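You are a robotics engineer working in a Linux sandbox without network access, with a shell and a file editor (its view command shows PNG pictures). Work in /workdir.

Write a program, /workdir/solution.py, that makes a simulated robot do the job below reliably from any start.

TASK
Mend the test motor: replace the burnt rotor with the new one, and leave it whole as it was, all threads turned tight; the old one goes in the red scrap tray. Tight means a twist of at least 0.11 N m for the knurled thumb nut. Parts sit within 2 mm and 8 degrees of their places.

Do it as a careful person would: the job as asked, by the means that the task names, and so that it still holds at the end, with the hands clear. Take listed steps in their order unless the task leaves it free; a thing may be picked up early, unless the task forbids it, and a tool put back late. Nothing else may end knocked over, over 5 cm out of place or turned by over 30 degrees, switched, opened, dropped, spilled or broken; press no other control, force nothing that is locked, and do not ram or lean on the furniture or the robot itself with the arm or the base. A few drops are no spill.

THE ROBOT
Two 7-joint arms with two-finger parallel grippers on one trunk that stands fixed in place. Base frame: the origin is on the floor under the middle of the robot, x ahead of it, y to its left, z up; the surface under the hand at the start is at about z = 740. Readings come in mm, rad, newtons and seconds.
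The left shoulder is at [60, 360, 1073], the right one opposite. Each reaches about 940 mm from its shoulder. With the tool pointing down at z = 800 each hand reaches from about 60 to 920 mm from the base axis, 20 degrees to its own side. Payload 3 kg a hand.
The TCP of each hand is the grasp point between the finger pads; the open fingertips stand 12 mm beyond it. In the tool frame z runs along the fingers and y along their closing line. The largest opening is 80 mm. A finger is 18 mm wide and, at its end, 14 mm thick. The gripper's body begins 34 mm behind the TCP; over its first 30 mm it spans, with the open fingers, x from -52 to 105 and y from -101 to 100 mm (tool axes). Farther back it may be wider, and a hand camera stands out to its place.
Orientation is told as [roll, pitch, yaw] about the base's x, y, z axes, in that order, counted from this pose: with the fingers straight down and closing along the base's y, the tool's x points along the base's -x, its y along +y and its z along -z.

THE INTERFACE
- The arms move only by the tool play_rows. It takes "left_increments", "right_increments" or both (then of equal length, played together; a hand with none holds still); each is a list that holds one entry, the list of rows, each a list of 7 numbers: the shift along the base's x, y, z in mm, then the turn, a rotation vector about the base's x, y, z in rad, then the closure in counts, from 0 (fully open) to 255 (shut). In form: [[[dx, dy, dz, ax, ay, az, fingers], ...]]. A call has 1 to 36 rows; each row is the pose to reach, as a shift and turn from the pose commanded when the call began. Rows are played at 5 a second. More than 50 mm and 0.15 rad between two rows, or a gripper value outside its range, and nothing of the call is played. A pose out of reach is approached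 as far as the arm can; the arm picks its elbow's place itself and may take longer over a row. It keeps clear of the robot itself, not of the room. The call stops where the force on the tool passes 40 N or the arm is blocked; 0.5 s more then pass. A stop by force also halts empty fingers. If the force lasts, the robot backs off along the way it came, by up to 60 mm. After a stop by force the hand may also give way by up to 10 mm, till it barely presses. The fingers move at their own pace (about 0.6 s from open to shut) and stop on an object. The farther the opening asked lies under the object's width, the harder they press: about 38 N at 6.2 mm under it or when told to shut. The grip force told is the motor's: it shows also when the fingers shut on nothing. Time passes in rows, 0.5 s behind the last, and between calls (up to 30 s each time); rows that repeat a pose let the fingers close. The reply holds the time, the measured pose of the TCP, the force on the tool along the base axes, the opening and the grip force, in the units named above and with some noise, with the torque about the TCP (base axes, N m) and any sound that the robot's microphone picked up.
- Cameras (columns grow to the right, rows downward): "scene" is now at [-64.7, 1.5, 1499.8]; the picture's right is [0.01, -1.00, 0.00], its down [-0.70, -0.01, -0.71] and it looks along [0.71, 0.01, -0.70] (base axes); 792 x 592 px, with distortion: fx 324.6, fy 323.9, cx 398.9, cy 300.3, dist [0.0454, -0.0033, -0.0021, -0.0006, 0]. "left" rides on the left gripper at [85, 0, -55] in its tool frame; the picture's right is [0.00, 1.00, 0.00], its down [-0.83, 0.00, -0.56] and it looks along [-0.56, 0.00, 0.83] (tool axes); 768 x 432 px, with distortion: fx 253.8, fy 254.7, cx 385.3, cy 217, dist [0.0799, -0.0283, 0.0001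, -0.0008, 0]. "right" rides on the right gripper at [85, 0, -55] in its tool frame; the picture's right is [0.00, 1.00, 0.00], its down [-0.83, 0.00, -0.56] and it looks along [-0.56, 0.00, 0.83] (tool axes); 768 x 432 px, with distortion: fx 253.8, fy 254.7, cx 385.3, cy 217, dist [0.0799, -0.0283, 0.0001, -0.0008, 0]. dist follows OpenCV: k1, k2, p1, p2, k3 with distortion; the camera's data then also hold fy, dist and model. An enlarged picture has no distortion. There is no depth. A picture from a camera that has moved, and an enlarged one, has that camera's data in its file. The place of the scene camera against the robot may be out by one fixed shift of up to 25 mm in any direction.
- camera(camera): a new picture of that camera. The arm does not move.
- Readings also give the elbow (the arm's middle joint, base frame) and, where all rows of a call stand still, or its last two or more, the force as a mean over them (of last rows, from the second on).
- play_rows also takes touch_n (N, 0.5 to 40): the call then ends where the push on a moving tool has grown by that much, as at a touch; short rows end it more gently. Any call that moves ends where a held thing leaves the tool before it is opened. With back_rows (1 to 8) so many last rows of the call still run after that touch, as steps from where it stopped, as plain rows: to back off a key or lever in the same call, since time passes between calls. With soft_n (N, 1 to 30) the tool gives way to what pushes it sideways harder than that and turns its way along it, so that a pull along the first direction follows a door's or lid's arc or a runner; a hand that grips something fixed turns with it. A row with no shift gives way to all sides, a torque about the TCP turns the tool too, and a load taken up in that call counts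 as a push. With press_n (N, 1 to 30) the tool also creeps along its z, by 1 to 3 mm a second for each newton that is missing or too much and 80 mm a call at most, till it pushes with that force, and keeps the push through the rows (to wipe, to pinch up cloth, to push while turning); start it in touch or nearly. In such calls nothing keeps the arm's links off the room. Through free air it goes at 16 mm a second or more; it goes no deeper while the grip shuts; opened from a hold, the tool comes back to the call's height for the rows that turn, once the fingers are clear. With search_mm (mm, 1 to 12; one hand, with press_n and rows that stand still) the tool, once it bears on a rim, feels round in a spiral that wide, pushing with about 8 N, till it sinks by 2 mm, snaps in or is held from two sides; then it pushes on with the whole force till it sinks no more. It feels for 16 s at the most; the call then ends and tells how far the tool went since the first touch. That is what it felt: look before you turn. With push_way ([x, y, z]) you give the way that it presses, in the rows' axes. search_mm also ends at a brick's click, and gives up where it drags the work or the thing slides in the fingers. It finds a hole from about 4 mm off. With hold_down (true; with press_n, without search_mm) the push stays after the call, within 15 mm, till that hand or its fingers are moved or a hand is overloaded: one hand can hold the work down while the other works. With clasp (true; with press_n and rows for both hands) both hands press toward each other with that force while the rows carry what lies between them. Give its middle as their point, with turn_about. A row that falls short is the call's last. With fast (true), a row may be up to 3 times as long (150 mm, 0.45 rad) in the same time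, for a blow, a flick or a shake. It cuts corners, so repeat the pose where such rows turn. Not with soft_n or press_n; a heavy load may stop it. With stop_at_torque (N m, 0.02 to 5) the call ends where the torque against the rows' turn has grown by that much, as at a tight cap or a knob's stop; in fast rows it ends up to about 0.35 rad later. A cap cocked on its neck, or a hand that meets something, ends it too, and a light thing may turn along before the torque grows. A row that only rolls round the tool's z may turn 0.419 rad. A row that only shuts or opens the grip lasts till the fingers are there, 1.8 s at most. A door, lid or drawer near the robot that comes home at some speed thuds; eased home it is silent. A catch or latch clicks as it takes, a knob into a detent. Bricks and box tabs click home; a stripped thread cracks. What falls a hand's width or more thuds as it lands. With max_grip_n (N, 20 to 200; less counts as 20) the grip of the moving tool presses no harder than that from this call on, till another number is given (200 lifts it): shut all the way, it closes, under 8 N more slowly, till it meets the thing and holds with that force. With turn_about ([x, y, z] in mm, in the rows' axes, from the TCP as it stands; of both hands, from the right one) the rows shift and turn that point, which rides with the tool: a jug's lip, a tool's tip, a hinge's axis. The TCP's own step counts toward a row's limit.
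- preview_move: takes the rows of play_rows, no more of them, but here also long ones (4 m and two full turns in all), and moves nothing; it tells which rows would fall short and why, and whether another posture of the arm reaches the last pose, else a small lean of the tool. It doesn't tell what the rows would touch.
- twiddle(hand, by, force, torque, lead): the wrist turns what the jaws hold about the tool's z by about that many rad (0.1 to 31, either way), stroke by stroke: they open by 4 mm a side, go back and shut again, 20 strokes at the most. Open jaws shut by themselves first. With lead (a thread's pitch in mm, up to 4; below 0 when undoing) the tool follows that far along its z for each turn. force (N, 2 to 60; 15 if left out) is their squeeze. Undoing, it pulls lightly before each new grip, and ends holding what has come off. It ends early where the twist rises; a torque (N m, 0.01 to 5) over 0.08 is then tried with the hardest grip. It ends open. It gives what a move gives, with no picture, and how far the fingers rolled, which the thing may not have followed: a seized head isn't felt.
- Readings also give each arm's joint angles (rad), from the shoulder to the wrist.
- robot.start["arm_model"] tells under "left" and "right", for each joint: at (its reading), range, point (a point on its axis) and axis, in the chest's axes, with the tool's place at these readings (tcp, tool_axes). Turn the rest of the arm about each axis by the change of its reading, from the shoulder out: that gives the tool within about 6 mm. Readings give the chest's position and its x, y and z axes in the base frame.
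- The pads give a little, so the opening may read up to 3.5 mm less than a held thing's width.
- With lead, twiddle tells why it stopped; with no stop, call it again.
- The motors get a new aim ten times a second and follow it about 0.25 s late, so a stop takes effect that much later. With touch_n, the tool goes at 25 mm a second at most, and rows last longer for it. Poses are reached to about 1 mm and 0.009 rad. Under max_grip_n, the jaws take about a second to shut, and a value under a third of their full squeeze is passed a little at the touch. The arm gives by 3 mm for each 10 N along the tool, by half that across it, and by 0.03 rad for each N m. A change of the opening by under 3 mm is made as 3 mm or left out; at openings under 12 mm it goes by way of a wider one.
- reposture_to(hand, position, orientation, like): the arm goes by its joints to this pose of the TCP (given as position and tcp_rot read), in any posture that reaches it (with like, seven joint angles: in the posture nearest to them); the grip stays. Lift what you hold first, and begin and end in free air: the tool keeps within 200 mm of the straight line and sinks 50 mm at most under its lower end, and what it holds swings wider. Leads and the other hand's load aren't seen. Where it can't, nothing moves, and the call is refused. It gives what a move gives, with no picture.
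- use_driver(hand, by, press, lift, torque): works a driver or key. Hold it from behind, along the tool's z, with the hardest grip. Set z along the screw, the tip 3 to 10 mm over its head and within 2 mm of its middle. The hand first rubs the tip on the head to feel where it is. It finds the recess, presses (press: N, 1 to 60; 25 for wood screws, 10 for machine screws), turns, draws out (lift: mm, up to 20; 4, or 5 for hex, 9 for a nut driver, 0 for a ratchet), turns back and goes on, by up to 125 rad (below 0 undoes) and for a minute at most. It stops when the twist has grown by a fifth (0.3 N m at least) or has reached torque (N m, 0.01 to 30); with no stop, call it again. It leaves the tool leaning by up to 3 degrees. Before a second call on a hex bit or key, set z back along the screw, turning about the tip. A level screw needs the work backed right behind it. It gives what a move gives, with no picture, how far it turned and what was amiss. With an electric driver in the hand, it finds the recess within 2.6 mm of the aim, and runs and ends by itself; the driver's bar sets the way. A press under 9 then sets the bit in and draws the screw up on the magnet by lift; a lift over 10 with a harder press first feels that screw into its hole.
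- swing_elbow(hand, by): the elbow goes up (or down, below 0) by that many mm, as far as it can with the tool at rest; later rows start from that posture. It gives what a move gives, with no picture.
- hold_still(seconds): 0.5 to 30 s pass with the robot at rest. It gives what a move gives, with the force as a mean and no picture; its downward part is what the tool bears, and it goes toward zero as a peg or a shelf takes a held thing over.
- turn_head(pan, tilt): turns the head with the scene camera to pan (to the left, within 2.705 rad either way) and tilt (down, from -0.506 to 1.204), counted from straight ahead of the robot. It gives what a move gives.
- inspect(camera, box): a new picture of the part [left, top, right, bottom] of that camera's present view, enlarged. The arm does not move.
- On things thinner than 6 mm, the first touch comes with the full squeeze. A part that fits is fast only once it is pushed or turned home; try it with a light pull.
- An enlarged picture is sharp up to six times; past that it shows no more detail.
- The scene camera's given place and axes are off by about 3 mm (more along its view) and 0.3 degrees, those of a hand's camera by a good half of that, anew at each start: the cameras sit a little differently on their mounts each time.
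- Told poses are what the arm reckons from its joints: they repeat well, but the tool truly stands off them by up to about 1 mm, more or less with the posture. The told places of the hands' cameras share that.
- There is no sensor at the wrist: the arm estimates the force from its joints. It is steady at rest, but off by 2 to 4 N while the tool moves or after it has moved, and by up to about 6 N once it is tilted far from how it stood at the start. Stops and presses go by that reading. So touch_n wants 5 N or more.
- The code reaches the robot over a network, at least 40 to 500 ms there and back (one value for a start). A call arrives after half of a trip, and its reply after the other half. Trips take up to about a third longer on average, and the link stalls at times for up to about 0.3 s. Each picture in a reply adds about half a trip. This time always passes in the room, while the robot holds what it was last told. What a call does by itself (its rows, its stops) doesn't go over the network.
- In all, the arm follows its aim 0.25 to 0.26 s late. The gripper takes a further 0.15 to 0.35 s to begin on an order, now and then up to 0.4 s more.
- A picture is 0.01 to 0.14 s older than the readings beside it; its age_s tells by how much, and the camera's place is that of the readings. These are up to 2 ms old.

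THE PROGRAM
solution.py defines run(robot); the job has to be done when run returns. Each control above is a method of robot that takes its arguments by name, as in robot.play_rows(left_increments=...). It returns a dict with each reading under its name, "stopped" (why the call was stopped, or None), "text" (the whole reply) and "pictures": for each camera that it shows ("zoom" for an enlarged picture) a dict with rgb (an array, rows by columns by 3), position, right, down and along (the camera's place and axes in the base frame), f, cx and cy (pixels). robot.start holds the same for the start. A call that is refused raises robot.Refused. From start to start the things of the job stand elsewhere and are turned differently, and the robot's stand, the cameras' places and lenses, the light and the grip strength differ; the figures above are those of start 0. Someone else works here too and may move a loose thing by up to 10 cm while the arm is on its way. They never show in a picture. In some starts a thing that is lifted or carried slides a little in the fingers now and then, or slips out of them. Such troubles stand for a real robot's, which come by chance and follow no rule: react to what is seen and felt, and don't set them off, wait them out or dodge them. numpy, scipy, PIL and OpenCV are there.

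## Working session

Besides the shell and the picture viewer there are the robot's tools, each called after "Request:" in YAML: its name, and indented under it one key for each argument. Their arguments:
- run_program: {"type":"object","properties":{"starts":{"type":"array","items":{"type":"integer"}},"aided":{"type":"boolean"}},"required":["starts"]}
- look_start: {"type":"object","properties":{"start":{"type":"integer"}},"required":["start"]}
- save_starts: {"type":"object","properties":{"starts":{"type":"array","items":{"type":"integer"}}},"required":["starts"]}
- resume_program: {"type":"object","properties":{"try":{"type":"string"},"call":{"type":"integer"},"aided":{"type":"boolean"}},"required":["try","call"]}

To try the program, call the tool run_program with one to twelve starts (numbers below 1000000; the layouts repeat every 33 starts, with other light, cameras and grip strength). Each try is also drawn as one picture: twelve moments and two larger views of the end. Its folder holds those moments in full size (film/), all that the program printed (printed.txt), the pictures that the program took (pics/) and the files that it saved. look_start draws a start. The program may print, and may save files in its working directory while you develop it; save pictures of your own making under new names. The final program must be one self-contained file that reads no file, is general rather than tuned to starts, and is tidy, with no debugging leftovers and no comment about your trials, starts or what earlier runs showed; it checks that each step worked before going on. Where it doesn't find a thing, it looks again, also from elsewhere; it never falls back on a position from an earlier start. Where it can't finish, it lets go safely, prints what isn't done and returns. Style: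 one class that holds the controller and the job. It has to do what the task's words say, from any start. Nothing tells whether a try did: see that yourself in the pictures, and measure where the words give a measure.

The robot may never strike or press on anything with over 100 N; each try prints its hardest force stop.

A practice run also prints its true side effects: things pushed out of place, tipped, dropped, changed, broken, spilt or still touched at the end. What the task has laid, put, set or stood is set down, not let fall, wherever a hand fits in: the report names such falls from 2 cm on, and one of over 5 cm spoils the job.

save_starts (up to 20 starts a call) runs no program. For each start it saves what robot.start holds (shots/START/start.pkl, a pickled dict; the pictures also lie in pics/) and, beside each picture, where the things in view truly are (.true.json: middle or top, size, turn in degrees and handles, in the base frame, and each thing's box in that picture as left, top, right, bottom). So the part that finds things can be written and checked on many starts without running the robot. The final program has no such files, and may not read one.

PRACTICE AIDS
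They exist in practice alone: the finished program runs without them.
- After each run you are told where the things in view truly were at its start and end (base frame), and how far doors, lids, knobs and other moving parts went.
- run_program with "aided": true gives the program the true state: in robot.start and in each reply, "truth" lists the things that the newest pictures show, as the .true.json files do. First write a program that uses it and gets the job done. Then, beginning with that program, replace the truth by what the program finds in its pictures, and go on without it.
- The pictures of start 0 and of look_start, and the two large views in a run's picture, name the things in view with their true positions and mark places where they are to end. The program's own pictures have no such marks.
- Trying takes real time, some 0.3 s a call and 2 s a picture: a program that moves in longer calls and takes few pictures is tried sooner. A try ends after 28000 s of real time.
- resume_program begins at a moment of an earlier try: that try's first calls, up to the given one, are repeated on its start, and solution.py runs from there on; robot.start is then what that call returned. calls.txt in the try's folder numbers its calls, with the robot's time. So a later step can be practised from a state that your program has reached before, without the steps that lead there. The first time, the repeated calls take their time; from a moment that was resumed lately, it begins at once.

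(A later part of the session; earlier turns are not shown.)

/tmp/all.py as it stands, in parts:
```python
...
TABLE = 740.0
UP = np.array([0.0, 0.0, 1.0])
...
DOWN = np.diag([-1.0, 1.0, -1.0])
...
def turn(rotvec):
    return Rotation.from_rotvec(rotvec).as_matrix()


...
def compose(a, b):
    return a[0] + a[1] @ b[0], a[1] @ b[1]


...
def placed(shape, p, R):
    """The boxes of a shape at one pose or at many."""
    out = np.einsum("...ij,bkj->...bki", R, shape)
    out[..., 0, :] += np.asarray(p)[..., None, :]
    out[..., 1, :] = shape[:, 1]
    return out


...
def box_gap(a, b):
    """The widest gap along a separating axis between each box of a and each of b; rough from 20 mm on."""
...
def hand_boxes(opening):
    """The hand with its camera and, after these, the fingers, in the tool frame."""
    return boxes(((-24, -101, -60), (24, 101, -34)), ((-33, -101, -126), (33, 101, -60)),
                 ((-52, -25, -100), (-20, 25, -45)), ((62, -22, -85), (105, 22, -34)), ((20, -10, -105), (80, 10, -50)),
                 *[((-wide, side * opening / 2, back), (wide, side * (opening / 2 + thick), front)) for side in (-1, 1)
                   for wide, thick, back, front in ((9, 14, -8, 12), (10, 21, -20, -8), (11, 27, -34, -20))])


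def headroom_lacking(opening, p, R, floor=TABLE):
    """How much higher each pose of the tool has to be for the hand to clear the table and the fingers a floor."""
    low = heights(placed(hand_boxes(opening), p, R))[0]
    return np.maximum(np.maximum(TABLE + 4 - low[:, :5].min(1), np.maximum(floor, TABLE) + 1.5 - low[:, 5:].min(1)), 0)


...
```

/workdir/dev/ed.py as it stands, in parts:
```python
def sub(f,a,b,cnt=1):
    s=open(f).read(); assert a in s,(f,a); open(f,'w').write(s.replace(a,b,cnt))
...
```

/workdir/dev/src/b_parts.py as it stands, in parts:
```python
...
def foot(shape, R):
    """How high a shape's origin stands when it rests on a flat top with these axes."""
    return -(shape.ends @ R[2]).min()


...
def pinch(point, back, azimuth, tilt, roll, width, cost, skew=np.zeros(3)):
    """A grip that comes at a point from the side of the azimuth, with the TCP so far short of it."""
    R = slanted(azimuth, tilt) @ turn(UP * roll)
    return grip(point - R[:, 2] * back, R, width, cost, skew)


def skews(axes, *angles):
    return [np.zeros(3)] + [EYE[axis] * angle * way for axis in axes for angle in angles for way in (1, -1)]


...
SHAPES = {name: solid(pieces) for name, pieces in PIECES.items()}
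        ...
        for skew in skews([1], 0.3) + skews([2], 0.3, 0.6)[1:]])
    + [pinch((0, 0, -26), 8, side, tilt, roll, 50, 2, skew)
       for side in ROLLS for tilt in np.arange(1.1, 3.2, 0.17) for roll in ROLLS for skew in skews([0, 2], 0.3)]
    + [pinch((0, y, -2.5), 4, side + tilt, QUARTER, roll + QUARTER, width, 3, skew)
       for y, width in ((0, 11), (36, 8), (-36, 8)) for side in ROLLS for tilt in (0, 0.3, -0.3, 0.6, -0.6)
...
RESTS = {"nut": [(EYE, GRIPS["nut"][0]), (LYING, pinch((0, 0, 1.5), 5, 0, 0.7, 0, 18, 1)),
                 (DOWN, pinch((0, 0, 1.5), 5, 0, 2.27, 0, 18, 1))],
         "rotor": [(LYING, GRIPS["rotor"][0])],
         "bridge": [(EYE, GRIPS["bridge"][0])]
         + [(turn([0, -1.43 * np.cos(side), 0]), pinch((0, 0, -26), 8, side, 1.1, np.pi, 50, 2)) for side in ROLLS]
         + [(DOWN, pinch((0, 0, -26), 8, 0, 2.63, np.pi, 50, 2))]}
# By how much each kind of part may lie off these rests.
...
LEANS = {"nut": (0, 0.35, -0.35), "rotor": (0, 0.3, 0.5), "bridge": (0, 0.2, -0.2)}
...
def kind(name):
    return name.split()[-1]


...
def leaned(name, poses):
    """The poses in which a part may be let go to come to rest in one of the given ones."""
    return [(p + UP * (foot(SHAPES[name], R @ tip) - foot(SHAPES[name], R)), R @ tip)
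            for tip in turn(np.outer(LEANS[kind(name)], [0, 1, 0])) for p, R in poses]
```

```bash
cd /workdir/dev; sed -n 1,330p src/e_handle.py
```

```text
    # ---- Planning

    def setback(self, tool):
        """By how much a pose of the tool is marked down because such poses have failed."""
        return sum(5 for p, R in self.failed if np.linalg.norm(p - tool[0]) + 40 * np.abs(R - tool[1]).max() < 12)

    def holds(self, hand, name, poses, in_part, opening, wrist, least=0.0):
        """The ways for the tool to stand at a pose in a part's frame with the part at one of the poses, best first;
        the wrist comes from the given angle. Where the top under the part is in the way, the tool stays higher."""
        same, taking = SAME[kind(name)], poses[0] is self.things.get(name)
        numbers = np.repeat(np.arange(len(poses)), len(same))
        p, R = stacked(poses)
        floors = p[:, 2] + (R[:, 2] @ SHAPES[name].ends.reshape(-1, 3).T).min(1)
        parts = p[numbers], (R[:, None] @ same).reshape(-1, 3, 3)
        p, R = compose(parts, in_part)
        rise = headroom_lacking(opening, p, R, floors[numbers])
        way = UP - R[:, :, 1] * R[:, 2:, 1] * taking
        shifts = way * (rise / np.maximum(way[:, 2], 0.1))[:, None]
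        fit_for = np.flatnonzero((R[:, 2, 2] < -0.54) & (rise < (RISES[kind(name)] if taking else 12)))
        found = []
        for batch in (fit_for[i:i + 100] for i in range(0, len(fit_for), 100)):
            marks, wrists = self.rate_with_ways(hand, ((p + shifts)[batch], R[batch]), opening, name, least=least)
            for i, mark, angle in zip(batch, np.minimum(marks, 12), wrists):
                tool = p[i] + shifts[i], R[i]
                setback = self.setback(tool)
                mark -= setback * taking
                if mark > least:
                    cost = (rise[i] ** 2 / 20 + 3 * max(2 - mark, 0) + 3 * numbers[i] / len(poses)
                            + setback * (not taking) + abs(angle - wrist) * (0.3 if taking else 0.8))
                    found.append(SimpleNamespace(tool=tool, shift=shifts[i], part=(parts[0][i], parts[1][i]),
                                                 number=numbers[i], mark=mark, cost=cost, wrist=angle))
            if any(hold.mark > 9 for hold in found):
                break
        return sorted(found, key=lambda hold: hold.cost - hold.mark)

    def picks(self, hand, name, grip, least=-3.0):
        """The holds for taking a part up. An upright nut is taken with the wrist ready to screw it on."""
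        pose, wrist = self.things[name], self.joints(hand)[6]
        if grip is GRIPS["nut"][0]:
            wrist = self.wound_wrist(hand, 1)
        around = self.obstacles(name, "table")

        def can_shut(tool):
            part = placed(SHAPES[name].boxes, *compose(tool, inverse(grip.shut)))
            return (box_gap(placed(hand_boxes(grip.width), *tool), around).min() > min(least, 0) - 1
                    and (not grip.skewed or box_gap(part, around).min() > least - 4))

        holds = self.holds(hand, name, [pose], grip.pose, grip.opening, wrist, least)
        return [hold for hold in holds if can_shut(hold.tool)]

    def plan(self, name, goals, grips):
        """The hand and the grip that serve best to take a part to one of the goals, and the mark of that pick."""
        best = SimpleNamespace(hand=None, grip=None, mark=-np.inf, worth=-np.inf)
        for grip in sorted(grips, key=lambda grip: grip.cost):
            for hand in sorted(HANDS, key=lambda hand: hand != self.working):
                cost = grip.cost + 2 * (hand != self.working)
                if 9 - cost < best.worth:
                    continue
                for pick in self.picks(hand, name, grip, max(best.worth + cost, -3))[:1]:
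                    for put in self.holds(hand, name, goals, grip.shut, grip.width + 12, pick.wrist)[:1]:
                        worth = min(pick.mark, put.mark) - cost - pick.cost - put.cost / 2
                        if worth > best.worth:
                            best = SimpleNamespace(hand=hand, grip=grip, mark=pick.mark, worth=worth)
        return best

    def spots(self, name, hands, rest, in_part, start, choose):
        """Poses of a part on free places of the mat, near its start and the motor, where one of the hands has room
        for it, or (choosing the least mark) each of them."""
        shape, around = SHAPES[name], self.obstacles("table", name)
        grid = np.array([(x, y, TABLE) for x in range(600, 930, 30) for y in range(-480, 481, 30)])
        grid = grid[(point_gap(grid, around).min(1) > 39) & (np.linalg.norm(grid - start, axis=1) > 40)]
        cost = (np.linalg.norm(grid - start, axis=1) + np.linalg.norm(grid - self.things["motor"][0], axis=1) / 2
                + 1000 * (point_gap(grid, around).min(1) < shape.radius + 30))
        if name != "new rotor" and "new rotor" in self.things:
            cost += 2 * np.maximum(180 - np.linalg.norm(grid - self.things["new rotor"][0], axis=1), 0)
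        grid, found = grid[cost.argsort()] + UP * foot(shape, rest), []
        yaws = turn(np.outer(np.arange(12) * np.pi / 6, UP)) @ rest
        for i in range(0, len(grid), 8):
            poses = [(p, R) for p in grid[i:i + 8] for R in yaws]
            tools = compose(stacked(poses), in_part)
            tools = raised(tools, headroom_lacking(50, *tools)[:, None])
            marks = choose([self.rate_with_ways(hand, tools, 50, name, least=3)[0] for hand in hands], 0)
            marks = np.minimum(marks, box_gap(placed(shape.boxes, *stacked(poses)), around).min((1, 2)) - 10)
            found += [(mark, pose) for mark, pose in zip(marks, poses) if mark > 3]
            if sum(mark > 9 for mark, _ in found) >= 24:
                break
        enough = min(max((mark for mark, _ in found), default=0) - 2, 9)
        return [pose for mark, pose in found if mark > enough][:36]

    def stages(self, name, teams, start):
        """Sets of poses in which to lay a part down, the handiest first: for each way in which it can lie those from
        which the teams of hands can take it on towards upright, and then any with room for a hand from above."""
        rests = [(rest, onward.pose) for rest, onward in RESTS[kind(name)]]
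        for rest, in_part in rests + [(rest, (np.zeros(3), rest.T @ DOWN)) for rest, _ in rests]:
            for hands, choose in teams:
                spots = self.spots(name, hands, rest, in_part, start, choose)
                if spots:
                    yield spots

    def able(self, name, goals, grips):
        """The hands that can bring a part to one of the goals."""
        return [hand for hand in HANDS if any(self.holds(hand, name, goals, g.shut, g.opening, 0) for g in grips)]

    def next_move(self, name, goals, grips):
        """The plan for taking a part to a goal, or else one for laying it handier, with the poses for that.
        It is laid for a hand that reaches the goal if that can be done, or else where it can be handed over."""
        moves = [(self.plan(name, goals, grips), None)]
        if moves[0][0].mark <= 2:
            able = self.able(name, goals, grips)
            teams = [(able or HANDS, np.max)] + [(HANDS, np.min)] * (len(able) == 1)
            teams += [([hand], np.max) for hand in HANDS if [hand] != able]
            grips = GRIPS[kind(name)]
            for spots in self.stages(name, teams, self.things[name][0]):
                moves.append((self.plan(name, leaned(name, spots), grips), spots))
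                if moves[-1][0].mark > 2:
                    break
                if len(moves) == 2:
                    grips = [grip for grip in grips if any(self.picks(hand, name, grip) for hand in HANDS)]
        return max(moves, key=lambda move: min(np.ceil(move[0].mark / 2), 2))

    def fingertips(self, hand, name):
        """Openings and poses of the tool with which a fingertip has room where a part lies."""
        low, high = heights(placed(SHAPES[name].boxes, *self.things[name]))
        for opening, aside in ((0, 0), (80, 47), (80, -47)):
            for floor in {low.min(), max(low.min(), TABLE + 8)}:
                tips = SWEEPING @ (0, aside, 12)
                p = np.append(self.things[name][0][:2], TABLE) - tips
                p = p + UP * headroom_lacking(opening, p, SWEEPING, floor)[:, None]
                ok = np.flatnonzero((p + tips)[:, 2] < high.max() + 2)
                marks = self.rate(hand, (p[ok], SWEEPING[ok]), opening, name, least=1)[0]
                yield from ((opening, p[ok[i]], SWEEPING[ok[i]]) for i in np.argsort(-marks)[:60] if marks[i] > 1)

    def sweeps(self, hand, name, goals):
        """The ways for a fingertip to sweep a part nearer to one of the goals."""
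        (middle, axes), shape, around = self.things[name], SHAPES[name].boxes, self.obstacles(name, "table")
        for opening, p, R in self.fingertips(hand, name):
            for way in unit(np.vstack([R.T[:2], -R.T[:2]]) * (1, 1, 0)):
                tools = [(p + way * step, R) for step in range(-70, 71, 7)]
                gaps = self.tool_gap(hand_boxes(opening), *stacked(tools), placed(shape, middle, axes))
                if gaps[0] < 1.5 or gaps.min() > -2.5:
                    continue
                tools = tools[np.argmax(gaps < 1.5) - 1:]
                parts = stacked([(middle + UP + way * max(7 * i - 5, 0), axes) for i in range(len(tools))])
                left = np.linalg.norm(goals - parts[0][:, None], axis=-1).min(1)
                if left.min() > left[0] - 8:
                    continue
                free = box_gap(placed(shape, *parts), around).min((1, 2)) > -1.5
                marks = np.minimum.accumulate(self.rate(hand, stacked(tools), opening, name, least=1)[0] * free)
                worth = (left[0] - left + 3 * np.minimum(marks, 6)) * (marks > 1) * (left < left[0] - 8)
                if worth.max() > 0 and self.rate_with_ways(hand, stacked(tools[:1]), opening, least=1)[0][0] > 1:
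                    yield SimpleNamespace(hand=hand, opening=opening, start=tools[0], end=tools[worth.argmax()],
                                          worth=worth.max() - self.setback(tools[0]) * 4)

    # ---- Picking up and setting down

    def approach(self, hand, holds, way, distance):
        """Goes to a pose that is backed or raised from the first hold that it finds a way to, and returns that hold."""
        load = self.held[hand]
        try:
            return holds[self.travel(hand, *[way(hold.tool, distance) for hold in holds])]
        except RuntimeError:
            if self.held[hand] is load:
                self.failed += [hold.tool for hold in holds[:6]]
            raise

    def pick(self, hand, name, grip):
        """Picks a part up; returns False if it turned out to lie otherwise than planned for."""
        self.take_turn(hand)
        self.opening[hand] = grip.opening
        self.approach(hand, self.picks(hand, name, grip), backed, 50)
        if self.look(hand, name) > 6:
            return False
        hold = self.nearest_hold(hand, self.picks(hand, name, grip))
        if not hold:
            return False
        self.move(hand, backed(hold.tool, 30))
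        if self.feel(hand, hold.tool, 5.0) > 3 or not self.shut(hand, grip):
            self.failed.append(hold.tool)
            self.release(hand, grip.opening)
            self.lose(name, self.things[name], "could not be gripped")
        lift = LIFTS[kind(name)][0] if self.height(name) < 25 else 30
        offset = hold.tool[1].T @ (self.aim[hand][0] - hold.tool[0] + hold.shift) * [1, 0, 1]
        self.take_on(hand, name, grip, offset)
        self.move(hand, raised(self.aim[hand], lift), 10.0)
        if grip.skewed:
            self.look_at_load(hand, compose(grip.pose, (offset, EYE)))
        return True

    def nearest_hold(self, hand, holds):
        """The best of those holds for which the tool hardly has to turn."""
        turns = [np.linalg.norm(rotvec(hold.tool[1] @ self.aim[hand][1].T)) for hold in holds]
        near = [(hold.cost - hold.mark + 10 * angle, hold) for angle, hold in zip(turns, holds) if angle < 0.3]
        return min(near, key=lambda entry: entry[0])[1] if near else None

    def shut(self, hand, grip):
        self.jaws(hand, 0)
        return abs(self.width(hand) - grip.width) < min(grip.width / 2, 4.5)

    def take_on(self, hand, name, grip, offset=np.zeros(3)):
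        self.things.pop(name, None)
        self.laid.discard(name)
        self.held[hand] = SimpleNamespace(name=name, pose=compose(grip.shut, (offset, EYE)), width=grip.width)

    def release(self, hand, opening):
        """Opens the fingers and draws them back; from under a part that reaches over them, at first without rising."""
        load, self.held[hand] = self.held[hand], None
        self.jaws(hand, opening)
        p, R = self.aim[hand]
        if load and box_gap(placed(hand_boxes(opening), p + UP * 8, R),
                            placed(SHAPES[load.name].boxes, *self.things[load.name])).min() < 0:
            self.move(hand, (p - R[:, 2] * (30, 30, 0), R), 6.0)
        self.move(hand, backed(self.aim[hand], 50), 15.0)

    def sweep_out(self, name):
        """Sweeps a part that lies in a tight place towards a free one; returns False if there is no way to."""
        (p, R), rest = self.things[name], RESTS[kind(name)][0][0]
        if p[2] > TABLE + 40 or self.in_tray(name):
            return False
        goals = np.array([spot[0] for hand in HANDS
                          for spot in self.spots(name, [hand], rest, (np.zeros(3), rest.T @ DOWN), p, np.max)])
        sweeps = [sweep for hand in HANDS for sweep in self.sweeps(hand, name, goals)]
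        if not sweeps:
            return False
        sweep = max(sweeps, key=lambda sweep: sweep.worth)
        hand, start = sweep.hand, sweep.start
        self.failed.append(start)
        self.take_turn(hand)
        self.opening[hand] = sweep.opening
        self.travel(hand, backed(start, 50))
        self.move(hand, backed(start, 30))
        if self.feel(hand, start, 5.0) < 3:
            self.feel(hand, sweep.end)
            p = p + self.aim[hand][0] - start[0]
            self.move(hand, start, 15.0)
        self.move(hand, backed(start, 50), 15.0)
        del self.things[name]
        self.missing[name] = p, R
        self.tidy_up()
        return True

    def take(self, name, goals, grips):
        """Picks a part up with one of the grips that suits a goal, and returns the hand."""
        for _ in range(8):
            plan, spots = self.next_move(name, goals, grips)
            if plan.mark < 0.5 and self.sweep_out(name):
                continue
            if not plan.hand:
                self.lose(name, self.things[name], "lies where no hand can take it")
            if self.pick(plan.hand, name, plan.grip):
                if not spots:
                    return plan.hand
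                self.set_down(plan.hand, spots)
        raise RuntimeError("the %s can't be taken in hand" % name)

    def puts(self, hand, goals):
        load = self.held[hand]
        return self.holds(hand, load.name, goals, load.pose, load.width + 12, self.joints(hand)[6]) if goals else []

    def bring(self, hand, goals, height):
        """Carries the held part to so high over the best of the goals, and returns the hold for that."""
        self.take_turn(hand)
        return self.approach(hand, self.puts(hand, goals), raised, height)

    def set_down(self, hand, rests):
        """Sets the held part down by feel, so that it comes to lie in one of the poses, and looks at it."""
        load = self.held[hand]
        hold = self.bring(hand, leaned(load.name, rests), 30)
        self.look_at_load(hand)
        tool = raised(compose(hold.part, load.pose), hold.shift[2])
        self.move(hand, raised(tool, 12), 15.0)
        self.feel(hand, raised(tool, -1))
        self.things[load.name] = squared(load.name, rests[hold.number % len(rests)])
        self.laid.add(load.name)
        self.release(hand, load.width + 12)
        self.look(hand, load.name)

    def put_aside(self, hand):
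        """Sets the held part down on a free place, as upright as the grip allows."""
        load = self.held[hand]
        for spots in self.stages(load.name, [([hand], np.max)], self.aim[hand][0]):
            if self.puts(hand, leaned(load.name, spots)):
                return self.set_down(hand, spots)
        raise RuntimeError("there is no place to set the %s down" % load.name)

    # ---- Fitting parts

    def take_to_fit(self, name):
        return self.take(name, [self.seat(name)], [grip for grip in GRIPS[kind(name)] if grip.cost < 1])

    def line_up(self, hand, tool):
        """Looks at the held part and the motor on the way down; returns the tool's pose with the part seated."""
        load = self.held[hand]
        for lift in LIFTS[kind(load.name)]:
            if self.feel(hand, raised(tool, lift), 5.0) > 3:
                self.move(hand, raised(self.aim[hand], 30), 12.0)
                raise RuntimeError("the %s has met something on its way down" % load.name)
            middle = compose(self.aim[hand], inverse(load.pose))[0]
            top = np.append(self.seat(load.name)[0][:2], TABLE + 85)
            view = self.picture(hand, (middle + top) / 2, abs(middle - top)[2] + 2 * SHAPES[load.name].radius + 20)
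            if not self.see_load(hand, view):
                raise RuntimeError("the %s has shifted in the fingers" % load.name)
            self.see_motor(view)
            p, R = self.seat(load.name)
            axes = tool[1] @ load.pose[1].T
            if kind(load.name) == "nut":
                askew = np.hypot(*load.pose[0][:2]) > 2.5 or abs(axes[2, 2]) < 0.992
                tool = compose((p, axes), load.pose)
            else:
                tool = compose((p, R if load.name == "bridge" else turn(swing(axes[:, 2], UP)) @ axes), load.pose)
                askew = self.rate(hand, stacked([tool]), load.width + 8)[0][0] < 0
            if askew:
                raise RuntimeError("the %s sits askew in the fingers" % load.name)
        self.move(hand, raised(tool, lift), 12.0)
        return tool

    def enter(self, hand, tool):
        """Lowers the held part slowly past the rim of its seat, and returns the tool's pose with the part seated.
        A part that stands on the rim is lifted off it, since sliding it would drag the stator along."""
        name = self.held[hand].name
        rim = RIMS[kind(name)]
        for nudge in NUDGES:
            tool = p, R = self.line_up(hand, tool)
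            aim = p + nudge @ unit(R.T[:2] * (1, 1, 0)), R
            if self.feel(hand, raised(aim, rim + 3)) < 3 and self.feel(hand, raised(aim, rim - 7), 1.0) < 3:
                return aim
            self.move(hand, raised(self.aim[hand], 8))
        self.move(hand, raised(tool, LIFTS[kind(name)][0]), 12.0)
        raise RuntimeError("the %s does not go in" % name)
```

```bash
cd /workdir/dev; sed -n 331,600p src/e_handle.py
```

```text
    def press(self, hand, tool, force):
        """Presses the held part down; if it sinks no more and stays well over the pose, feels round for the way in."""
        for _ in range(4):
            before = self.pose(hand)[0][2]
            self.rows(hand, [self.row(hand)] * 10, press_n=force, push_way=[0, 0, -1])
            if self.pose(hand)[0][2] < tool[0][2] + 3:
                return
            if self.pose(hand)[0][2] > before - 1:
                break
        self.rows(hand, [self.row(hand)] * 3, press_n=force, push_way=[0, 0, -1], search_mm=3)

    def install(self, name):
        """Puts the rotor or the bridge in its seat."""
        if self.height(name) > 1.5:
            hand = self.take_to_fit(name)
            load = self.held[hand]
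            tool = self.enter(hand, self.bring(hand, [self.seat(name)], LIFTS[kind(name)][0]).tool)
            if name == "bridge" or self.feel(hand, raised(tool, 3)) > 3:
                self.press(hand, raised(tool, 1), 8)
            self.things[name] = self.seat(name)
            self.release(hand, load.width + 12)
            self.look(hand, name)
        if self.height(name) > 1.5:
            raise RuntimeError("the %s has not gone home" % name)

    def skew(self, hand, name):
        """Sees by what angle the stator stands turned on the frame."""
        view = self.picture(hand, raised(self.things["motor"], 90)[0], 115)
        self.see_motor(view)
        p, R = self.things["motor"]
        scene = self.scene("motor") + [(SHAPES["frame"], p, R)]
        trials = [fit([view], scene, SHAPES[name], (p, turn(UP * yaw) @ R), (1, 1, 0.3, 0.001, 0.001, 0.15))
                  for yaw in np.arange(-3, 4) * 0.2]
        return rotvec(max(trials, key=lambda trial: trial[1])[0][1] @ R.T)[2]

    def straighten(self, name):
        """Turns the stator, which is loose on the frame, back if it has been dragged round."""
        height, opening = 76.5, 62
        tools = [compose(self.things["motor"], (UP * height, upright(yaw))) for yaw in (QUARTER, -QUARTER)]
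        hand = max(HANDS, key=lambda hand: (self.rate_with_ways(hand, stacked(tools), opening)[0].max() > 0,
                                            hand == self.working))
        self.take_turn(hand)
        self.opening[hand] = opening
        tools.sort(key=lambda tool: -np.trace(tool[1].T @ self.aim[hand][1]))
        R = tools[self.travel(hand, *[raised(tool, 75) for tool in tools])][1]
        skew = self.skew(hand, name)
        for _ in range(3):
            if abs(skew) < 0.075:
                return
            p = raised(self.things["motor"], height)[0]
            turned = p, turn(UP * skew) @ R
            self.move(hand, raised(turned, 45))
            if self.feel(hand, turned, 5.0) < 3:
                self.jaws(hand, 0)
                self.move(hand, (p, R))
            self.release(hand, opening)
            self.move(hand, raised((p, R), 75))
            skew = self.skew(hand, name)
        if abs(skew) > 0.14:
            raise RuntimeError("the %s stands turned" % name)

    def clear_away(self, name):
        """Gets a part off the motor and its base, and out of the tray."""
        if np.linalg.norm((self.things[name][0] - self.things["motor"][0])[:2]) < 70 or self.in_tray(name):
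            spots = next(self.stages(name, [(HANDS, np.max)], self.things[name][0]))
            self.put_aside(self.take(name, leaned(name, spots), GRIPS[kind(name)]))

    def in_tray(self, name):
        return (np.abs(compose(inverse(self.things["tray"]), self.things[name])[0]) < (60, 75, 35)).all()

    def tray_poses(self, name):
        middle = UP * (3 + foot(SHAPES[name], LYING))
        return [compose(self.things["tray"], (middle + level(yaw) * 6, turn(UP * yaw) @ LYING))
                for yaw in np.arange(12) * np.pi / 6]

    def scrap(self, name):
        """Lays a rotor in the tray. One that has only fallen in is laid anew, if it can be gripped; one that has
        fallen to the far side is handed over by way of the motor."""
        goals, grips = leaned(name, self.tray_poses(name)), GRIPS[kind(name)]
        if self.in_tray(name) and (name in self.laid or self.plan(name, goals, grips).mark <= 2):
            return
        if (not any(self.picks(hand, name, grip) for hand in self.able(name, goals, grips[:1]) for grip in grips)
                and len(self.able(name, [self.seat(name)], grips[:1])) == len(HANDS)):
            self.install(name)
        hand = self.take(name, goals, grips)
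        self.bring(hand, goals, 70)
        old, view = self.things["tray"], self.picture(hand)
        pose, quality = fit([view], self.scene("tray"), SHAPES["tray"], old, (5, 5, 0.5, 0.003, 0.003, 0.1), 8)
        if quality < 0.25:
            self.lose("tray", old)
        self.things["tray"] = pose
        self.set_down(hand, self.tray_poses(name))
        if not self.in_tray(name):
            raise RuntimeError("the %s is not in the tray" % name)

    # ---- The nuts

    def wound_wrist(self, hand, way):
        """The wrist's angle at the start of a stroke; way 1 tightens and -1 undoes."""
        arm = self.arms[hand]
        return arm["middle"] - way * STROKE / 2 * np.sign(arm["axis"][6] @ arm["tool"][:, 2])

    def wound(self, hand, name, way):
        """The tool's pose at the start of a stroke."""
        p = raised(self.seat(name), TURNING)[0]
        q = self.postures(hand, p[None], DOWN[None])[0][0]
        return p, upright((self.wound_wrist(hand, way) - q[6]) * self.miss(hand, q, p, DOWN)[1][6, 5])

    def straddle(self, name, way):
        """Sets a hand's open fingers round a nut that is on its stud, and returns the hand."""
        hand = self.plan(name, [self.things[name]], GRIPS["nut"][:1]).hand
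        if not hand:
            raise RuntimeError("no hand reaches the %s" % name)
        self.take_turn(hand)
        self.opening[hand] = 27
        self.travel(hand, raised(self.wound(hand, name, way), 45))
        self.look(hand, name)
        tool = raised(self.wound(hand, name, way), max(way * LEAD, 0))
        self.move(hand, raised(tool, 15))
        if self.feel(hand, tool) > 3:
            self.release(hand, 27)
            self.lose(name, self.things[name], "could not be gripped")
        return hand

    @staticmethod
    def screw_rows(angle, axis, pivot=np.zeros(3)):
        """The shifts and turns that follow the thread by an angle about a point so far from the TCP."""
        spins = np.outer(np.linspace(0, angle, int(abs(angle) / 0.405) + 2), axis)
        return pivot - turn(spins) @ pivot + spins * LEAD / STROKE, spins

    def twist(self, hand, name, angle, pivot=np.zeros(3), **options):
        """Shuts the fingers on a nut and turns it."""
        self.opening[hand] = 0
        rows = [self.row(hand, *row) for row in zip(*self.screw_rows(angle, self.aim[hand][1][:, 2], pivot))]
        if self.rows(hand, rows + rows[-1:] * 3, **options) or abs(self.width(hand) - GRIPS["nut"][0].width) > 4.5:
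            self.release(hand, 27)
            raise RuntimeError("the %s could not be turned" % name)
        self.turned[name] = np.clip(self.turned[name] + angle, 0, TURNS + 4)

    def stroke(self, hand, name, angle):
        """Turns a nut, lets go and turns back a little higher; returns the twist with which the nut held against it."""
        self.twist(hand, name, angle)
        loaded = self.state[hand + "_wrist_torque"][2]
        self.opening[hand] = 27
        self.rows(hand, [self.row(hand)] * 3)
        twist = loaded - self.state[hand + "_wrist_torque"][2]
        shifts, spins = self.screw_rows(-angle, self.aim[hand][1][:, 2])
        rows = [self.row(hand, shift + UP * 3, spin) for shift, spin in zip(shifts, spins)]
        if self.rows(hand, rows + [self.row(hand, shifts[-1], spins[-1])]):
            self.release(hand, 27)
            raise RuntimeError("the fingers have caught on something by the %s" % name)
        return twist

    def tighten(self, hand, name):
        """Turns a nut down by long strokes, then by short ones until the fingers slip on it.
        The twist is read with some scatter: returns whether it was tight three times at the thread's end."""
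        tight = 0
        for number in range(45):
            angle = np.clip(TURNS - 2.5 - self.turned[name], 1.2 - 0.13 * (number % 4), STROKE)
            tight += self.stroke(hand, name, angle) > TIGHT and self.turned[name] > TURNS - 0.5
            if tight >= 3 and self.turned[name] > TURNS + 3.5:
                return True
        return False

    def unscrew(self, name):
        if self.height(name) == np.inf:
            self.turned[name] = 0.0
            return self.clear_away(name)
        hand = self.straddle(name, -1)
        for _ in range(int(min(self.turned[name], TURNS) / STROKE)):
            self.stroke(hand, name, -STROKE)
        self.move(hand, raised(self.aim[hand], 1.5))
        stopped = self.call("twiddle", hand=hand, by=-31, lead=-PITCH, force=30)
        self.reset_aim(hand)
        if "come off" not in (stopped or ""):
            self.release(hand, 27)
            raise RuntimeError("the %s has not come off" % name)
        self.opening[hand] = self.turned[name] = 0.0
        self.take_on(hand, name, GRIPS["nut"][0])
        self.move(hand, raised(self.aim[hand], 15), 10.0)
        self.put_aside(hand)

    def start_thread(self, name):
        """Sets a nut on its stud and gives it the first turn under a light push."""
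        hand = self.take_to_fit(name)
        load = self.held[hand]
        tool = raised(self.wound(hand, name, 1), load.pose[0][2] - TURNING)
        self.travel(hand, raised(tool, LIFTS["nut"][0]))
        tool = self.line_up(hand, tool)
        self.press(hand, raised(tool, THREAD), 5)
        self.held[hand], self.things[name], self.turned[name] = None, raised(self.seat(name), THREAD - LEAD), 0.0
        self.twist(hand, name, STROKE, tool[1] @ inverse(load.pose)[0] * [1, 1, 0], press_n=5)
        self.move(hand, raised(self.aim[hand], 1.5))
        self.release(hand, 27)

    def screw_on(self, name):
        if self.height(name) > THREAD + 3:
            self.start_thread(name)
        hand = self.straddle(name, 1)
        tight = self.tighten(hand, name)
        self.things[name] = self.seat(name)
        self.release(hand, 27)
        self.look(hand, name)
        if self.height(name) > 3:
            self.unscrew(name)
        if self.height(name) > 3 or not tight:
            raise RuntimeError("the %s is not tight on the bridge" % name)

    # ---- The job

    def tidy_up(self):
        """Gets ready for a step: everything is found and the hands are empty."""
        for hand in HANDS:
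            if not self.held[hand] and self.opening[hand] < 20:
                self.jaws(hand, max(self.width(hand) + 12, 30))
        self.find_missing()
        for hand in HANDS:
            if self.held[hand]:
                self.put_aside(hand)

    def attempt(self, action, *arguments):
        try:
            action(*arguments)
            return True
        except (RuntimeError, self.robot.Refused) as fault:
            print("Trouble:", fault)
            return False

    def withdraw(self, hand):
        if self.held[hand]:
            self.attempt(self.put_aside, hand)
        self.travel(hand, REST_POSE[hand])

    def mend(self):
        steps = [("take off", self.unscrew, nut) for nut in NUTS]
        steps += [("take off", self.clear_away, "bridge"), ("scrap", self.scrap, "burnt rotor"),
                  ("put in", self.install, "new rotor"), ("put on", self.install, "bridge"),
                  ("straighten", self.straighten, "stator")]
        steps += [("tighten", self.screw_on, nut) for nut in NUTS]
        for hand in HANDS:
            self.attempt(self.rise, hand)
        faults = 0
        while steps and faults < 8:
            if self.attempt(self.tidy_up) and self.attempt(*steps[0][1:]):
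                steps, faults = steps[1:], 0
            else:
                faults += 1
        for hand in sorted(HANDS, key=lambda hand: hand != self.working):
            self.attempt(self.withdraw, hand)
        if steps:
            print("Not done:", ", ".join("%s the %s" % (deed, name) for deed, _, name in steps))
        else:
            print("The motor is mended.")


def run(robot):
    MotorRepair(robot).mend()
```

```bash
cd /workdir/dev; cat ed.py; cat mk.sh; cat > /tmp/e1.py <<'EOF'
import sys; sys.path.insert(0,'/workdir/dev')
from ed import *
sub(P, '''    + [pinch((0, 0, -26), 8, side, tilt, roll, 50, 2, skew)
       for side in ROLLS for tilt in np.arange(1.1, 3.2, 0.17) for roll in ROLLS for skew in skews([0, 2], 0.3)]
''', '''    + [by_the_legs(side, tilt, roll, skew) for side in ROLLS for tilt in [0.9, *np.arange(1.1, 3.2, 0.17)]
       for roll in ROLLS for skew in skews([0, 2], 0.3)]
''')
sub(P, '''         + [(turn([0, -1.43 * np.cos(side), 0]), pinch((0, 0, -26), 8, side, 1.1, np.pi, 50, 2)) for side in ROLLS]
         + [(DOWN, pinch((0, 0, -26), 8, 0, 2.63, np.pi, 50, 2))]}''', '''         + [(turn([0, -1.43 * np.cos(side), 0]), by_the_legs(side, 0.9, np.pi)) for side in ROLLS]
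         + [(DOWN, by_the_legs(0, 2.63, np.pi))]}''')
sub(P, '''def skews(axes, *angles):''', '''def by_the_legs(side, tilt, roll, skew=np.zeros(3)):
    """A grip across the bridge's legs; a steep one stays nearer to their ends, so as to pass the plate."""
    point, back = ((5 * np.cos(side), 0, -28), 9) if tilt < 1 else ((0, 0, -26), 8)
    return pinch(point, back, side, tilt, roll, 50, 2, skew)


def skews(axes, *angles):''')
sub(P, '''    """The poses in which a part may be let go to come to rest in one of the given ones."""
    return [(p + UP * (foot(SHAPES[name], R @ tip) - foot(SHAPES[name], R)), R @ tip)
            for tip in turn(np.outer(LEANS[kind(name)], [0, 1, 0])) for p, R in poses]''', '''    """The poses in which a part may be let go to come to rest in one of the given ones.
    The bridge's legs are narrow: it is set on them without a lean."""
    leans = [0] if name == "bridge" and poses[0][1][2, 2] > 0.9 else LEANS[kind(name)]
    return [(p + UP * (foot(SHAPES[name], R @ tip) - foot(SHAPES[name], R)), R @ tip)
            for tip in turn(np.outer(leans, [0, 1, 0])) for p, R in poses]''')
EOF
python3 /tmp/e1.py; cat src/*.py > /tmp/sol.py; cd /tmp; OMP_NUM_THREADS=1 python3 -c "
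from sol import *
for side in ROLLS:
  g=by_the_legs(side,0.9,np.pi)
  print(box_gap(placed(hand_boxes(54),*g.shut),SHAPES['bridge'].boxes).min(1).round(1))
  for rest,_ in RESTS['bridge']:
    pose=(UP*(TABLE+foot(SHAPES['bridge'],rest)),rest)
    t=compose(pose,g.pose)
    print(t[1][2,2].round(2), headroom_lacking(62,t[0][None],t[1][None]).round(1))
"; sed -n 1,200p /workdir/dev/fake.py
```

```text
def sub(f,a,b,cnt=1):
    s=open(f).read(); assert a in s,(f,a); open(f,'w').write(s.replace(a,b,cnt))
def between(f,a,b,new):
    s=open(f).read(); i=s.index(a); j=s.index(b,i) if b else len(s); open(f,'w').write(s[:i]+new+s[j:])
A,P,S,C,D,E=('/workdir/dev/src/'+n+'.py' for n in ('a_head','b_parts','b_sight','c_motion','d_look','e_handle'))
#!/bin/bash
cd /workdir/dev; cat src/*.py dbg.py "$@" > /workdir/solution.py
[20.1 26.5 47.7 44.2 21.2  2.   1.3  8.9  2.   1.3  8.9]
-0.62 [7.2]
-0.86 [6.]
0.69 [116.7]
0.62 [113.6]
[20.1 26.5 47.7 44.2 21.2  2.   1.3  8.9  2.   1.3  8.9]
-0.62 [7.2]
0.69 [116.7]
-0.86 [6.]
0.62 [113.6]
"""kinematic stand-in with ideal sight, to catch logic errors before a run.  fake.py [-s slip_prob] starts..."""
import sys,os,glob,pickle,time,numpy as np
sys.path.insert(0,'/workdir/dev'); import viz
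src=''.join(open(f).read() for f in sorted(glob.glob('/workdir/dev/src/*.py')))
exec(compile(src,'/tmp/all.py','exec')); open('/tmp/all.py','w').write(src)
np.set_printoptions(precision=1,suppress=True,linewidth=200)
def layout(s):
    T=viz.truth(s)
    for f in ('sl','sr'):
        fn=f'/workdir/runs/014_start{s}/{f}'
        if os.path.exists(fn+'.pkl'): T.update({t['name']:t for t in viz.load(fn)['truth'] if 'centre' in t})
    W={'table':(UP*740,EYE)}
    def pr(n): t=T[n]; return np.array([*t['centre'][:2],740.]),turn(UP*np.radians(t['yaw']-90))
    p,R=pr('leaflet'); W['leaflet']=(p+R@[96,0,0],R); W['tray']=pr('red scrap tray'); W['motor']=pr('motor frame')
    W['holder']=pr('rotor holder') if 'rotor holder' in T else (np.array([950,-400,740.]),EYE)
    for n in SEATS: W[n]=compose(W['motor'],(np.array(SEATS[n],float),EYE))
    t=T['new rotor']; ax=level(np.radians(t['yaw']+90)); ax[2]=np.sin(np.radians(t['tilt']-90)); ax=unit(ax)*(1 if s%33 in (0,9,20,31,32) else -1)*FLIPS
    W['new rotor']=squared('new rotor',(np.array(t['centre'])-ax*6+UP*.3,np.column_stack([UP,np.cross(ax,UP),ax])))
    return W
FLIPS=1
class Loose(MotorRepair):
    def joint_room(self,hand,q):
        low,high=self.arms[hand]['range'].T
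        return np.minimum(np.minimum(q-low,high-q).min(-1),np.minimum(q[...,3]-.45,q[...,5]-.1))
class Fake:
    class Refused(Exception): pass
    def __init__(s,start,slip,seed):
        s.start=viz.start(start); s.st={k:v for k,v in s.start.items() if k not in('pictures','arm_model')}; s.st['text']=''; s.st['stopped']=None
        s.m=Loose(s); s.m.state=s.st; s.W=layout(start); s.hold={}; s.slip=slip; s.rng=np.random.default_rng(seed); s.worst=(99,''); s.pics=0; s.gap={n:0. for n in NUTS}; s.slips=0; s.grip=GRIPS['nut'][0]
    def out(s,stopped=None): s.st['stopped']=stopped; return dict(s.st)
    def setp(s,h,p,R,q):
        s.st[h+'_position']=list(map(float,np.round(p,1))); s.st[h+'_tcp_rot']=list(map(float,np.round(Rotation.from_matrix(R@DOWN).as_euler('xyz'),3))); s.st[h+'_joint angles']=list(map(float,np.round(q,3)))
        if h in s.hold and s.hold[h][0] not in s.gap: s.W[s.hold[h][0]]=compose((p,R),s.hold[h][1])
    def seat(s,n): return compose(s.W['motor'],(np.array(SEATS[n],float),EYE))
    def jaws(s,h,w):
        tool=s.m.pose(h)
        if h in s.hold:
            n,_,width=s.hold[h]
            if w>width: del s.hold[h]; s.drop(n) if not any(v[0]==n for v in s.hold.values()) else 0
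            else: w=width
        elif w<s.st[h+'_gripper_width']:
            pad=placed(boxes(((-9,-s.st[h+'_gripper_width']/2,-8),(9,s.st[h+'_gripper_width']/2,12))),*tool)
            for n in SEATS if w<1 else ():
                p,R=s.W[n]
                if box_gap(placed(SHAPES[n].boxes,p,R),pad).min()<-1:
                    g=s.grip
                    if np.linalg.norm(g.pose[0])+14<np.linalg.norm(tool[0]-p): continue
                    if kind(n)=='rotor': y=tool[1][:,1]; Q=turn(swing(R[:,2],unit(R[:,2]-y*(y@R[:,2])) if g.width<40 else y*np.sign(y@R[:,2]))); R=Q@R; p=tool[0]+Q@(p-tool[0])
                    s.hold[h]=(n,compose(inverse(tool),(p,R)),g.width-1); w=g.width-1
        s.st[h+'_gripper_width']=round(w,1)
    def drop(s,n,wild=False):
        if n in s.gap: return
        p,R=s.W[n]; a=s.seat(n)
        if np.linalg.norm((p-a[0])[:2])<3 and abs(R[2,2])>.99 and p[2]-a[0][2]<20:
            if n in NUTS: s.gap[n]=THREAD; s.W[n]=raised(a,THREAD)
            else: s.W[n]=(a[0],R)
            return
        rests=[r for r,_ in RESTS[kind(n)]]
        if wild:
            r=rests[s.rng.integers(len(rests))]
            for _ in range(200):
                R=turn(UP*s.rng.uniform(0,6.3))@r; q=np.append(p[:2]+s.rng.normal(0,45,2),740+foot(SHAPES[n],r))
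                if 610<q[0]<900 and box_gap(placed(SHAPES[n].boxes,q,R),np.concatenate([placed(SHAPES[k].boxes,*v) for k,v in s.W.items() if k not in(n,'table')])).min()>3: break
            s.W[n]=(q,R); print('   ** slipped',n,q,R[2]); return
        ups=[S@r[2] for r in rests for S in SAME[kind(n)]]; u=max(ups,key=lambda u:u@R[2]); R=turn(swing(R@u,UP))@R
        fl=743 if (abs(compose(inverse(s.W['tray']),(p,R))[0][:2])<(60,75)).all() else 740
        fall=p[2]-fl-foot(SHAPES[n],R)
        if fall>12: print('   !! fall',n,fall)
        s.W[n]=(np.append(p[:2],fl+foot(SHAPES[n],R)),R)
    def play_rows(s,left_increments=None,right_increments=None,**k):
        for h,rows in(('left',left_increments),('right',right_increments)):
            if not rows: continue
            rows=np.array(rows[0]); assert len(rows)<=36
            p,R=s.m.pose(h); poses=[(p+r[:3],turn(r[3:6])@R) for r in rows]
            if 'press_n' in k and h in s.hold and not rows[-1,3:6].any():
                n=s.hold[h][0]; poses=[raised((p,R),s.seat(n)[0][2]+THREAD*(n in NUTS)-s.W[n][0][2])]
                if n in NUTS: s.gap[n]=THREAD; s.W[n]=raised(s.seat(n),THREAD)
            for a,b in zip([(p,R)]+poses,poses):
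                v=rotvec(b[1]@a[1].T); roll=np.linalg.norm(np.cross(v,a[1][:,2]))<5e-3
                assert np.linalg.norm(a[0]-b[0])<=50 and np.linalg.norm(v)<=(0.419 if roll else 0.15),(a,b)
            if np.linalg.norm(rows[0,:6])<1e-9: s.jaws(h,80-rows[0,6]*80/255)
            fine=[x for a,b in zip([(p,R)]+poses,poses) for x in line(a,b,step=8)]
            q=s.m.trace(h,s.m.joints(h),fine)
            if q is None: print('   !! cannot follow',h,poses[-1][0],'q',np.round(s.m.joints(h),2).tolist()); return s.out('out of reach')
            w=80-rows[-1,6]*80/255; n=s.hold[h][0] if h in s.hold else None
            P,RR=map(np.array,zip(*fine)); wd=s.st[h+'_gripper_width'] if n else min(w,s.st[h+'_gripper_width'])
            if 'touch_n' in k and not n and abs(rows[-1,2])<1 and np.linalg.norm(rows[-1,:2])>2:
                for name in SEATS:
                    for pp in P:
                        while box_gap(placed(hand_boxes(wd),pp,R),placed(SHAPES[name].boxes,*s.W[name])).min()<0: s.W[name]=(s.W[name][0]+unit(rows[-1,:3]*[1,1,0]),s.W[name][1])
                if V: print('  sweep',h,P[0],P[-1])
            for name,v in s.W.items():
                if name==n or name in SEATS and np.linalg.norm(v[0]-P[-1])<12 or 'rotor' in name and np.linalg.norm(v[0]-P,axis=1).min()<45 and not n: continue
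                ar=placed(SHAPES[name].boxes,*v)
                tips=hand_boxes(wd)
                if n and name not in('motor','base','table','tray','bridge','new rotor','burnt rotor'): tips=np.concatenate([tips,placed(SHAPES[n].boxes,*s.hold[h][1])])
                g=min(s.m.tool_gap(tips,P,RR,ar).min(),s.m.arm_gap(h,q,ar).min())
                if g<s.worst[0] and name!='table' or g<-.5: s.worst=(float(round(g,1)),name,float(s.st['t']))
                if g<-1: print('   !! touch',h,name,round(g,1),poses[-1][0],'holding',n)
            s.st[h+'_wrist_torque']=[0,0,0]
            if n in s.gap and abs(rows[-1,5])>.5 and rows[-1,6]>250:
                s.gap[n]-=-rows[-1,5]*PITCH/6.283; assert -.4<s.gap[n]<THREAD+.01,s.gap
                if s.gap[n]<0: s.gap[n]=0; s.st[h+'_wrist_torque']=[0,0,.2]
                s.W[n]=raised(s.seat(n),s.gap[n])
            s.setp(h,*poses[-1],q[-1]); s.jaws(h,w); s.st['t']=round(s.st['t']+.2*len(rows)+.7,1)
            if n and n not in s.gap and np.linalg.norm(poses[-1][0]-p)>60 and s.rng.random()<s.slip:
                del s.hold[h]; s.st[h+'_gripper_width']=0; s.drop(n,True); s.slips+=1; return s.out('left the tool')
        return s.out()
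    def swing_elbow(s,hand,by):
        p,R=s.m.pose(hand); q,room=s.m.postures(hand,p[None],R[None])
        if room[0]>0: s.setp(hand,p,R,q[0])
        s.st['t']+=1; return s.out()
    def reposture_to(s,hand,position,orientation,like):
        print('   reposture',hand); s.setp(hand,np.array(position),DOWN,np.array(like)); return s.out()
    def twiddle(s,hand,by,**k):
        s.jaws(hand,0); n=s.hold[hand][0]; p,R=s.m.pose(hand)
        if by<0:
            s.st['t']+=(THREAD-s.gap.pop(n))/PITCH*6.28*4; s.hold[hand]=(n,inverse(GRIPS['nut'][0].pose),17); s.setp(hand,p+UP*5,R,s.m.joints(hand)); return s.out('it has come off its thread and is still held')
        s.st['t']+=s.gap[n]/PITCH*6.28*4; s.gap[n]=0; s.W[n]=s.seat(n); s.jaws(hand,27); return s.out('the twist at the wrist rose to the torque asked for')
class Blind(MotorRepair):
    def picture(self,hand,point=None,size=0):
        F.pics+=1; tool=self.pose(hand); c=self.cameras[hand]; v=mounted(c.lens,compose(tool,c.mount)); v.tool=tool; c.mat=0; load=self.held[hand]
        v.own=[None]+([(SHAPES[load.name],*compose(tool,inverse(load.pose)))] if load else []); return v
    def pick(self,hand,name,grip):
        if V: print('  pick',hand,name,'cost',round(grip.cost,1),self.things[name][0],self.things[name][1][:,2],'mark',[round(float(h.mark),1) for h in self.picks(hand,name,grip)[:1]],'t',round(F.st['t']),round(time.time()-T0))
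        F.grip=grip; r=super().pick(hand,name,grip); F.grip=GRIPS['nut'][0]; return r
    def set_down(self,hand,rests):
        n=self.held[hand].name; super().set_down(hand,rests)
        if V: print('  set',hand,n,self.things[n][0],'t',round(F.st['t']),round(time.time()-T0))
def named(shape): return next((n for n in SHAPES if SHAPES[n] is shape),'motor').replace('whole','motor')
def visible(views,n):
    p=F.W[n][0]+UP*3; sc=[(SHAPES[k],*v) for k,v in F.W.items() if k!=n and n in SEATS and k!='table' and not(k in('motor','base','bridge') and np.linalg.norm((p-F.W['motor'][0])[:2])<40)]
    return any(inside(v,*project(v,p)) and cast(v.place,(p-v.place)[None],sc)[0][0]>.9 for v in views)
def fit(views,scene,shape,pose,spread,reach=4.,axes=EYE):
    if shape.radius<60 and not any(shape is x for x in SHAPES.values()): return pose,0
    n=named(shape).replace('stator','motor'); p,R=F.W[n]
    if n in SEATS:
        z=R[:,2]
        R=turn(swing(pose[1][:,2],z))@pose[1] if n!='bridge' else max((R,R@FLIP),key=lambda r:np.trace(r.T@pose[1]))
    if np.linalg.norm(p-pose[0])>10 or np.linalg.norm(rotvec(R@pose[1].T))>.3 or n in SEATS and R[:,2]@F.W[n][1][:,2]<.9: return pose,0
    if n!='motor' and not visible(views,n): print('   !! hidden',n); return pose,0
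    return (p+F.rng.normal(0,.25,3),R),.6
def search(views,scene,shape,*a): n=named(shape); return [F.W[n]] if visible(views,n) else []
if __name__=='__main__':
    a=sys.argv[1:]; slip=0; V='-v' in a; a=[x for x in a if x!='-v']; seed=0
    if '-s' in a: i=a.index('-s'); slip=float(a[i+1]); del a[i:i+2]
    if '-f' in a: a.remove('-f'); FLIPS=-1
    if '-r' in a: i=a.index('-r'); seed=int(a[i+1]); del a[i:i+2]
    for st in map(int,a or range(33)):
        F=Fake(st,slip,st+100*seed); T0=time.time(); print('== start',st); Blind(F).mend()
        ok=all(np.linalg.norm(F.W[n][0]-F.seat(n)[0])<1 for n in SEATS if n!='burnt rotor')
        print('   ',st,'OK' if ok else 'FAILED','sim',round(F.st['t']),'cpu',round(time.time()-T0),'pics',F.pics,'slips',F.slips,'worst',F.worst,flush=True)
```

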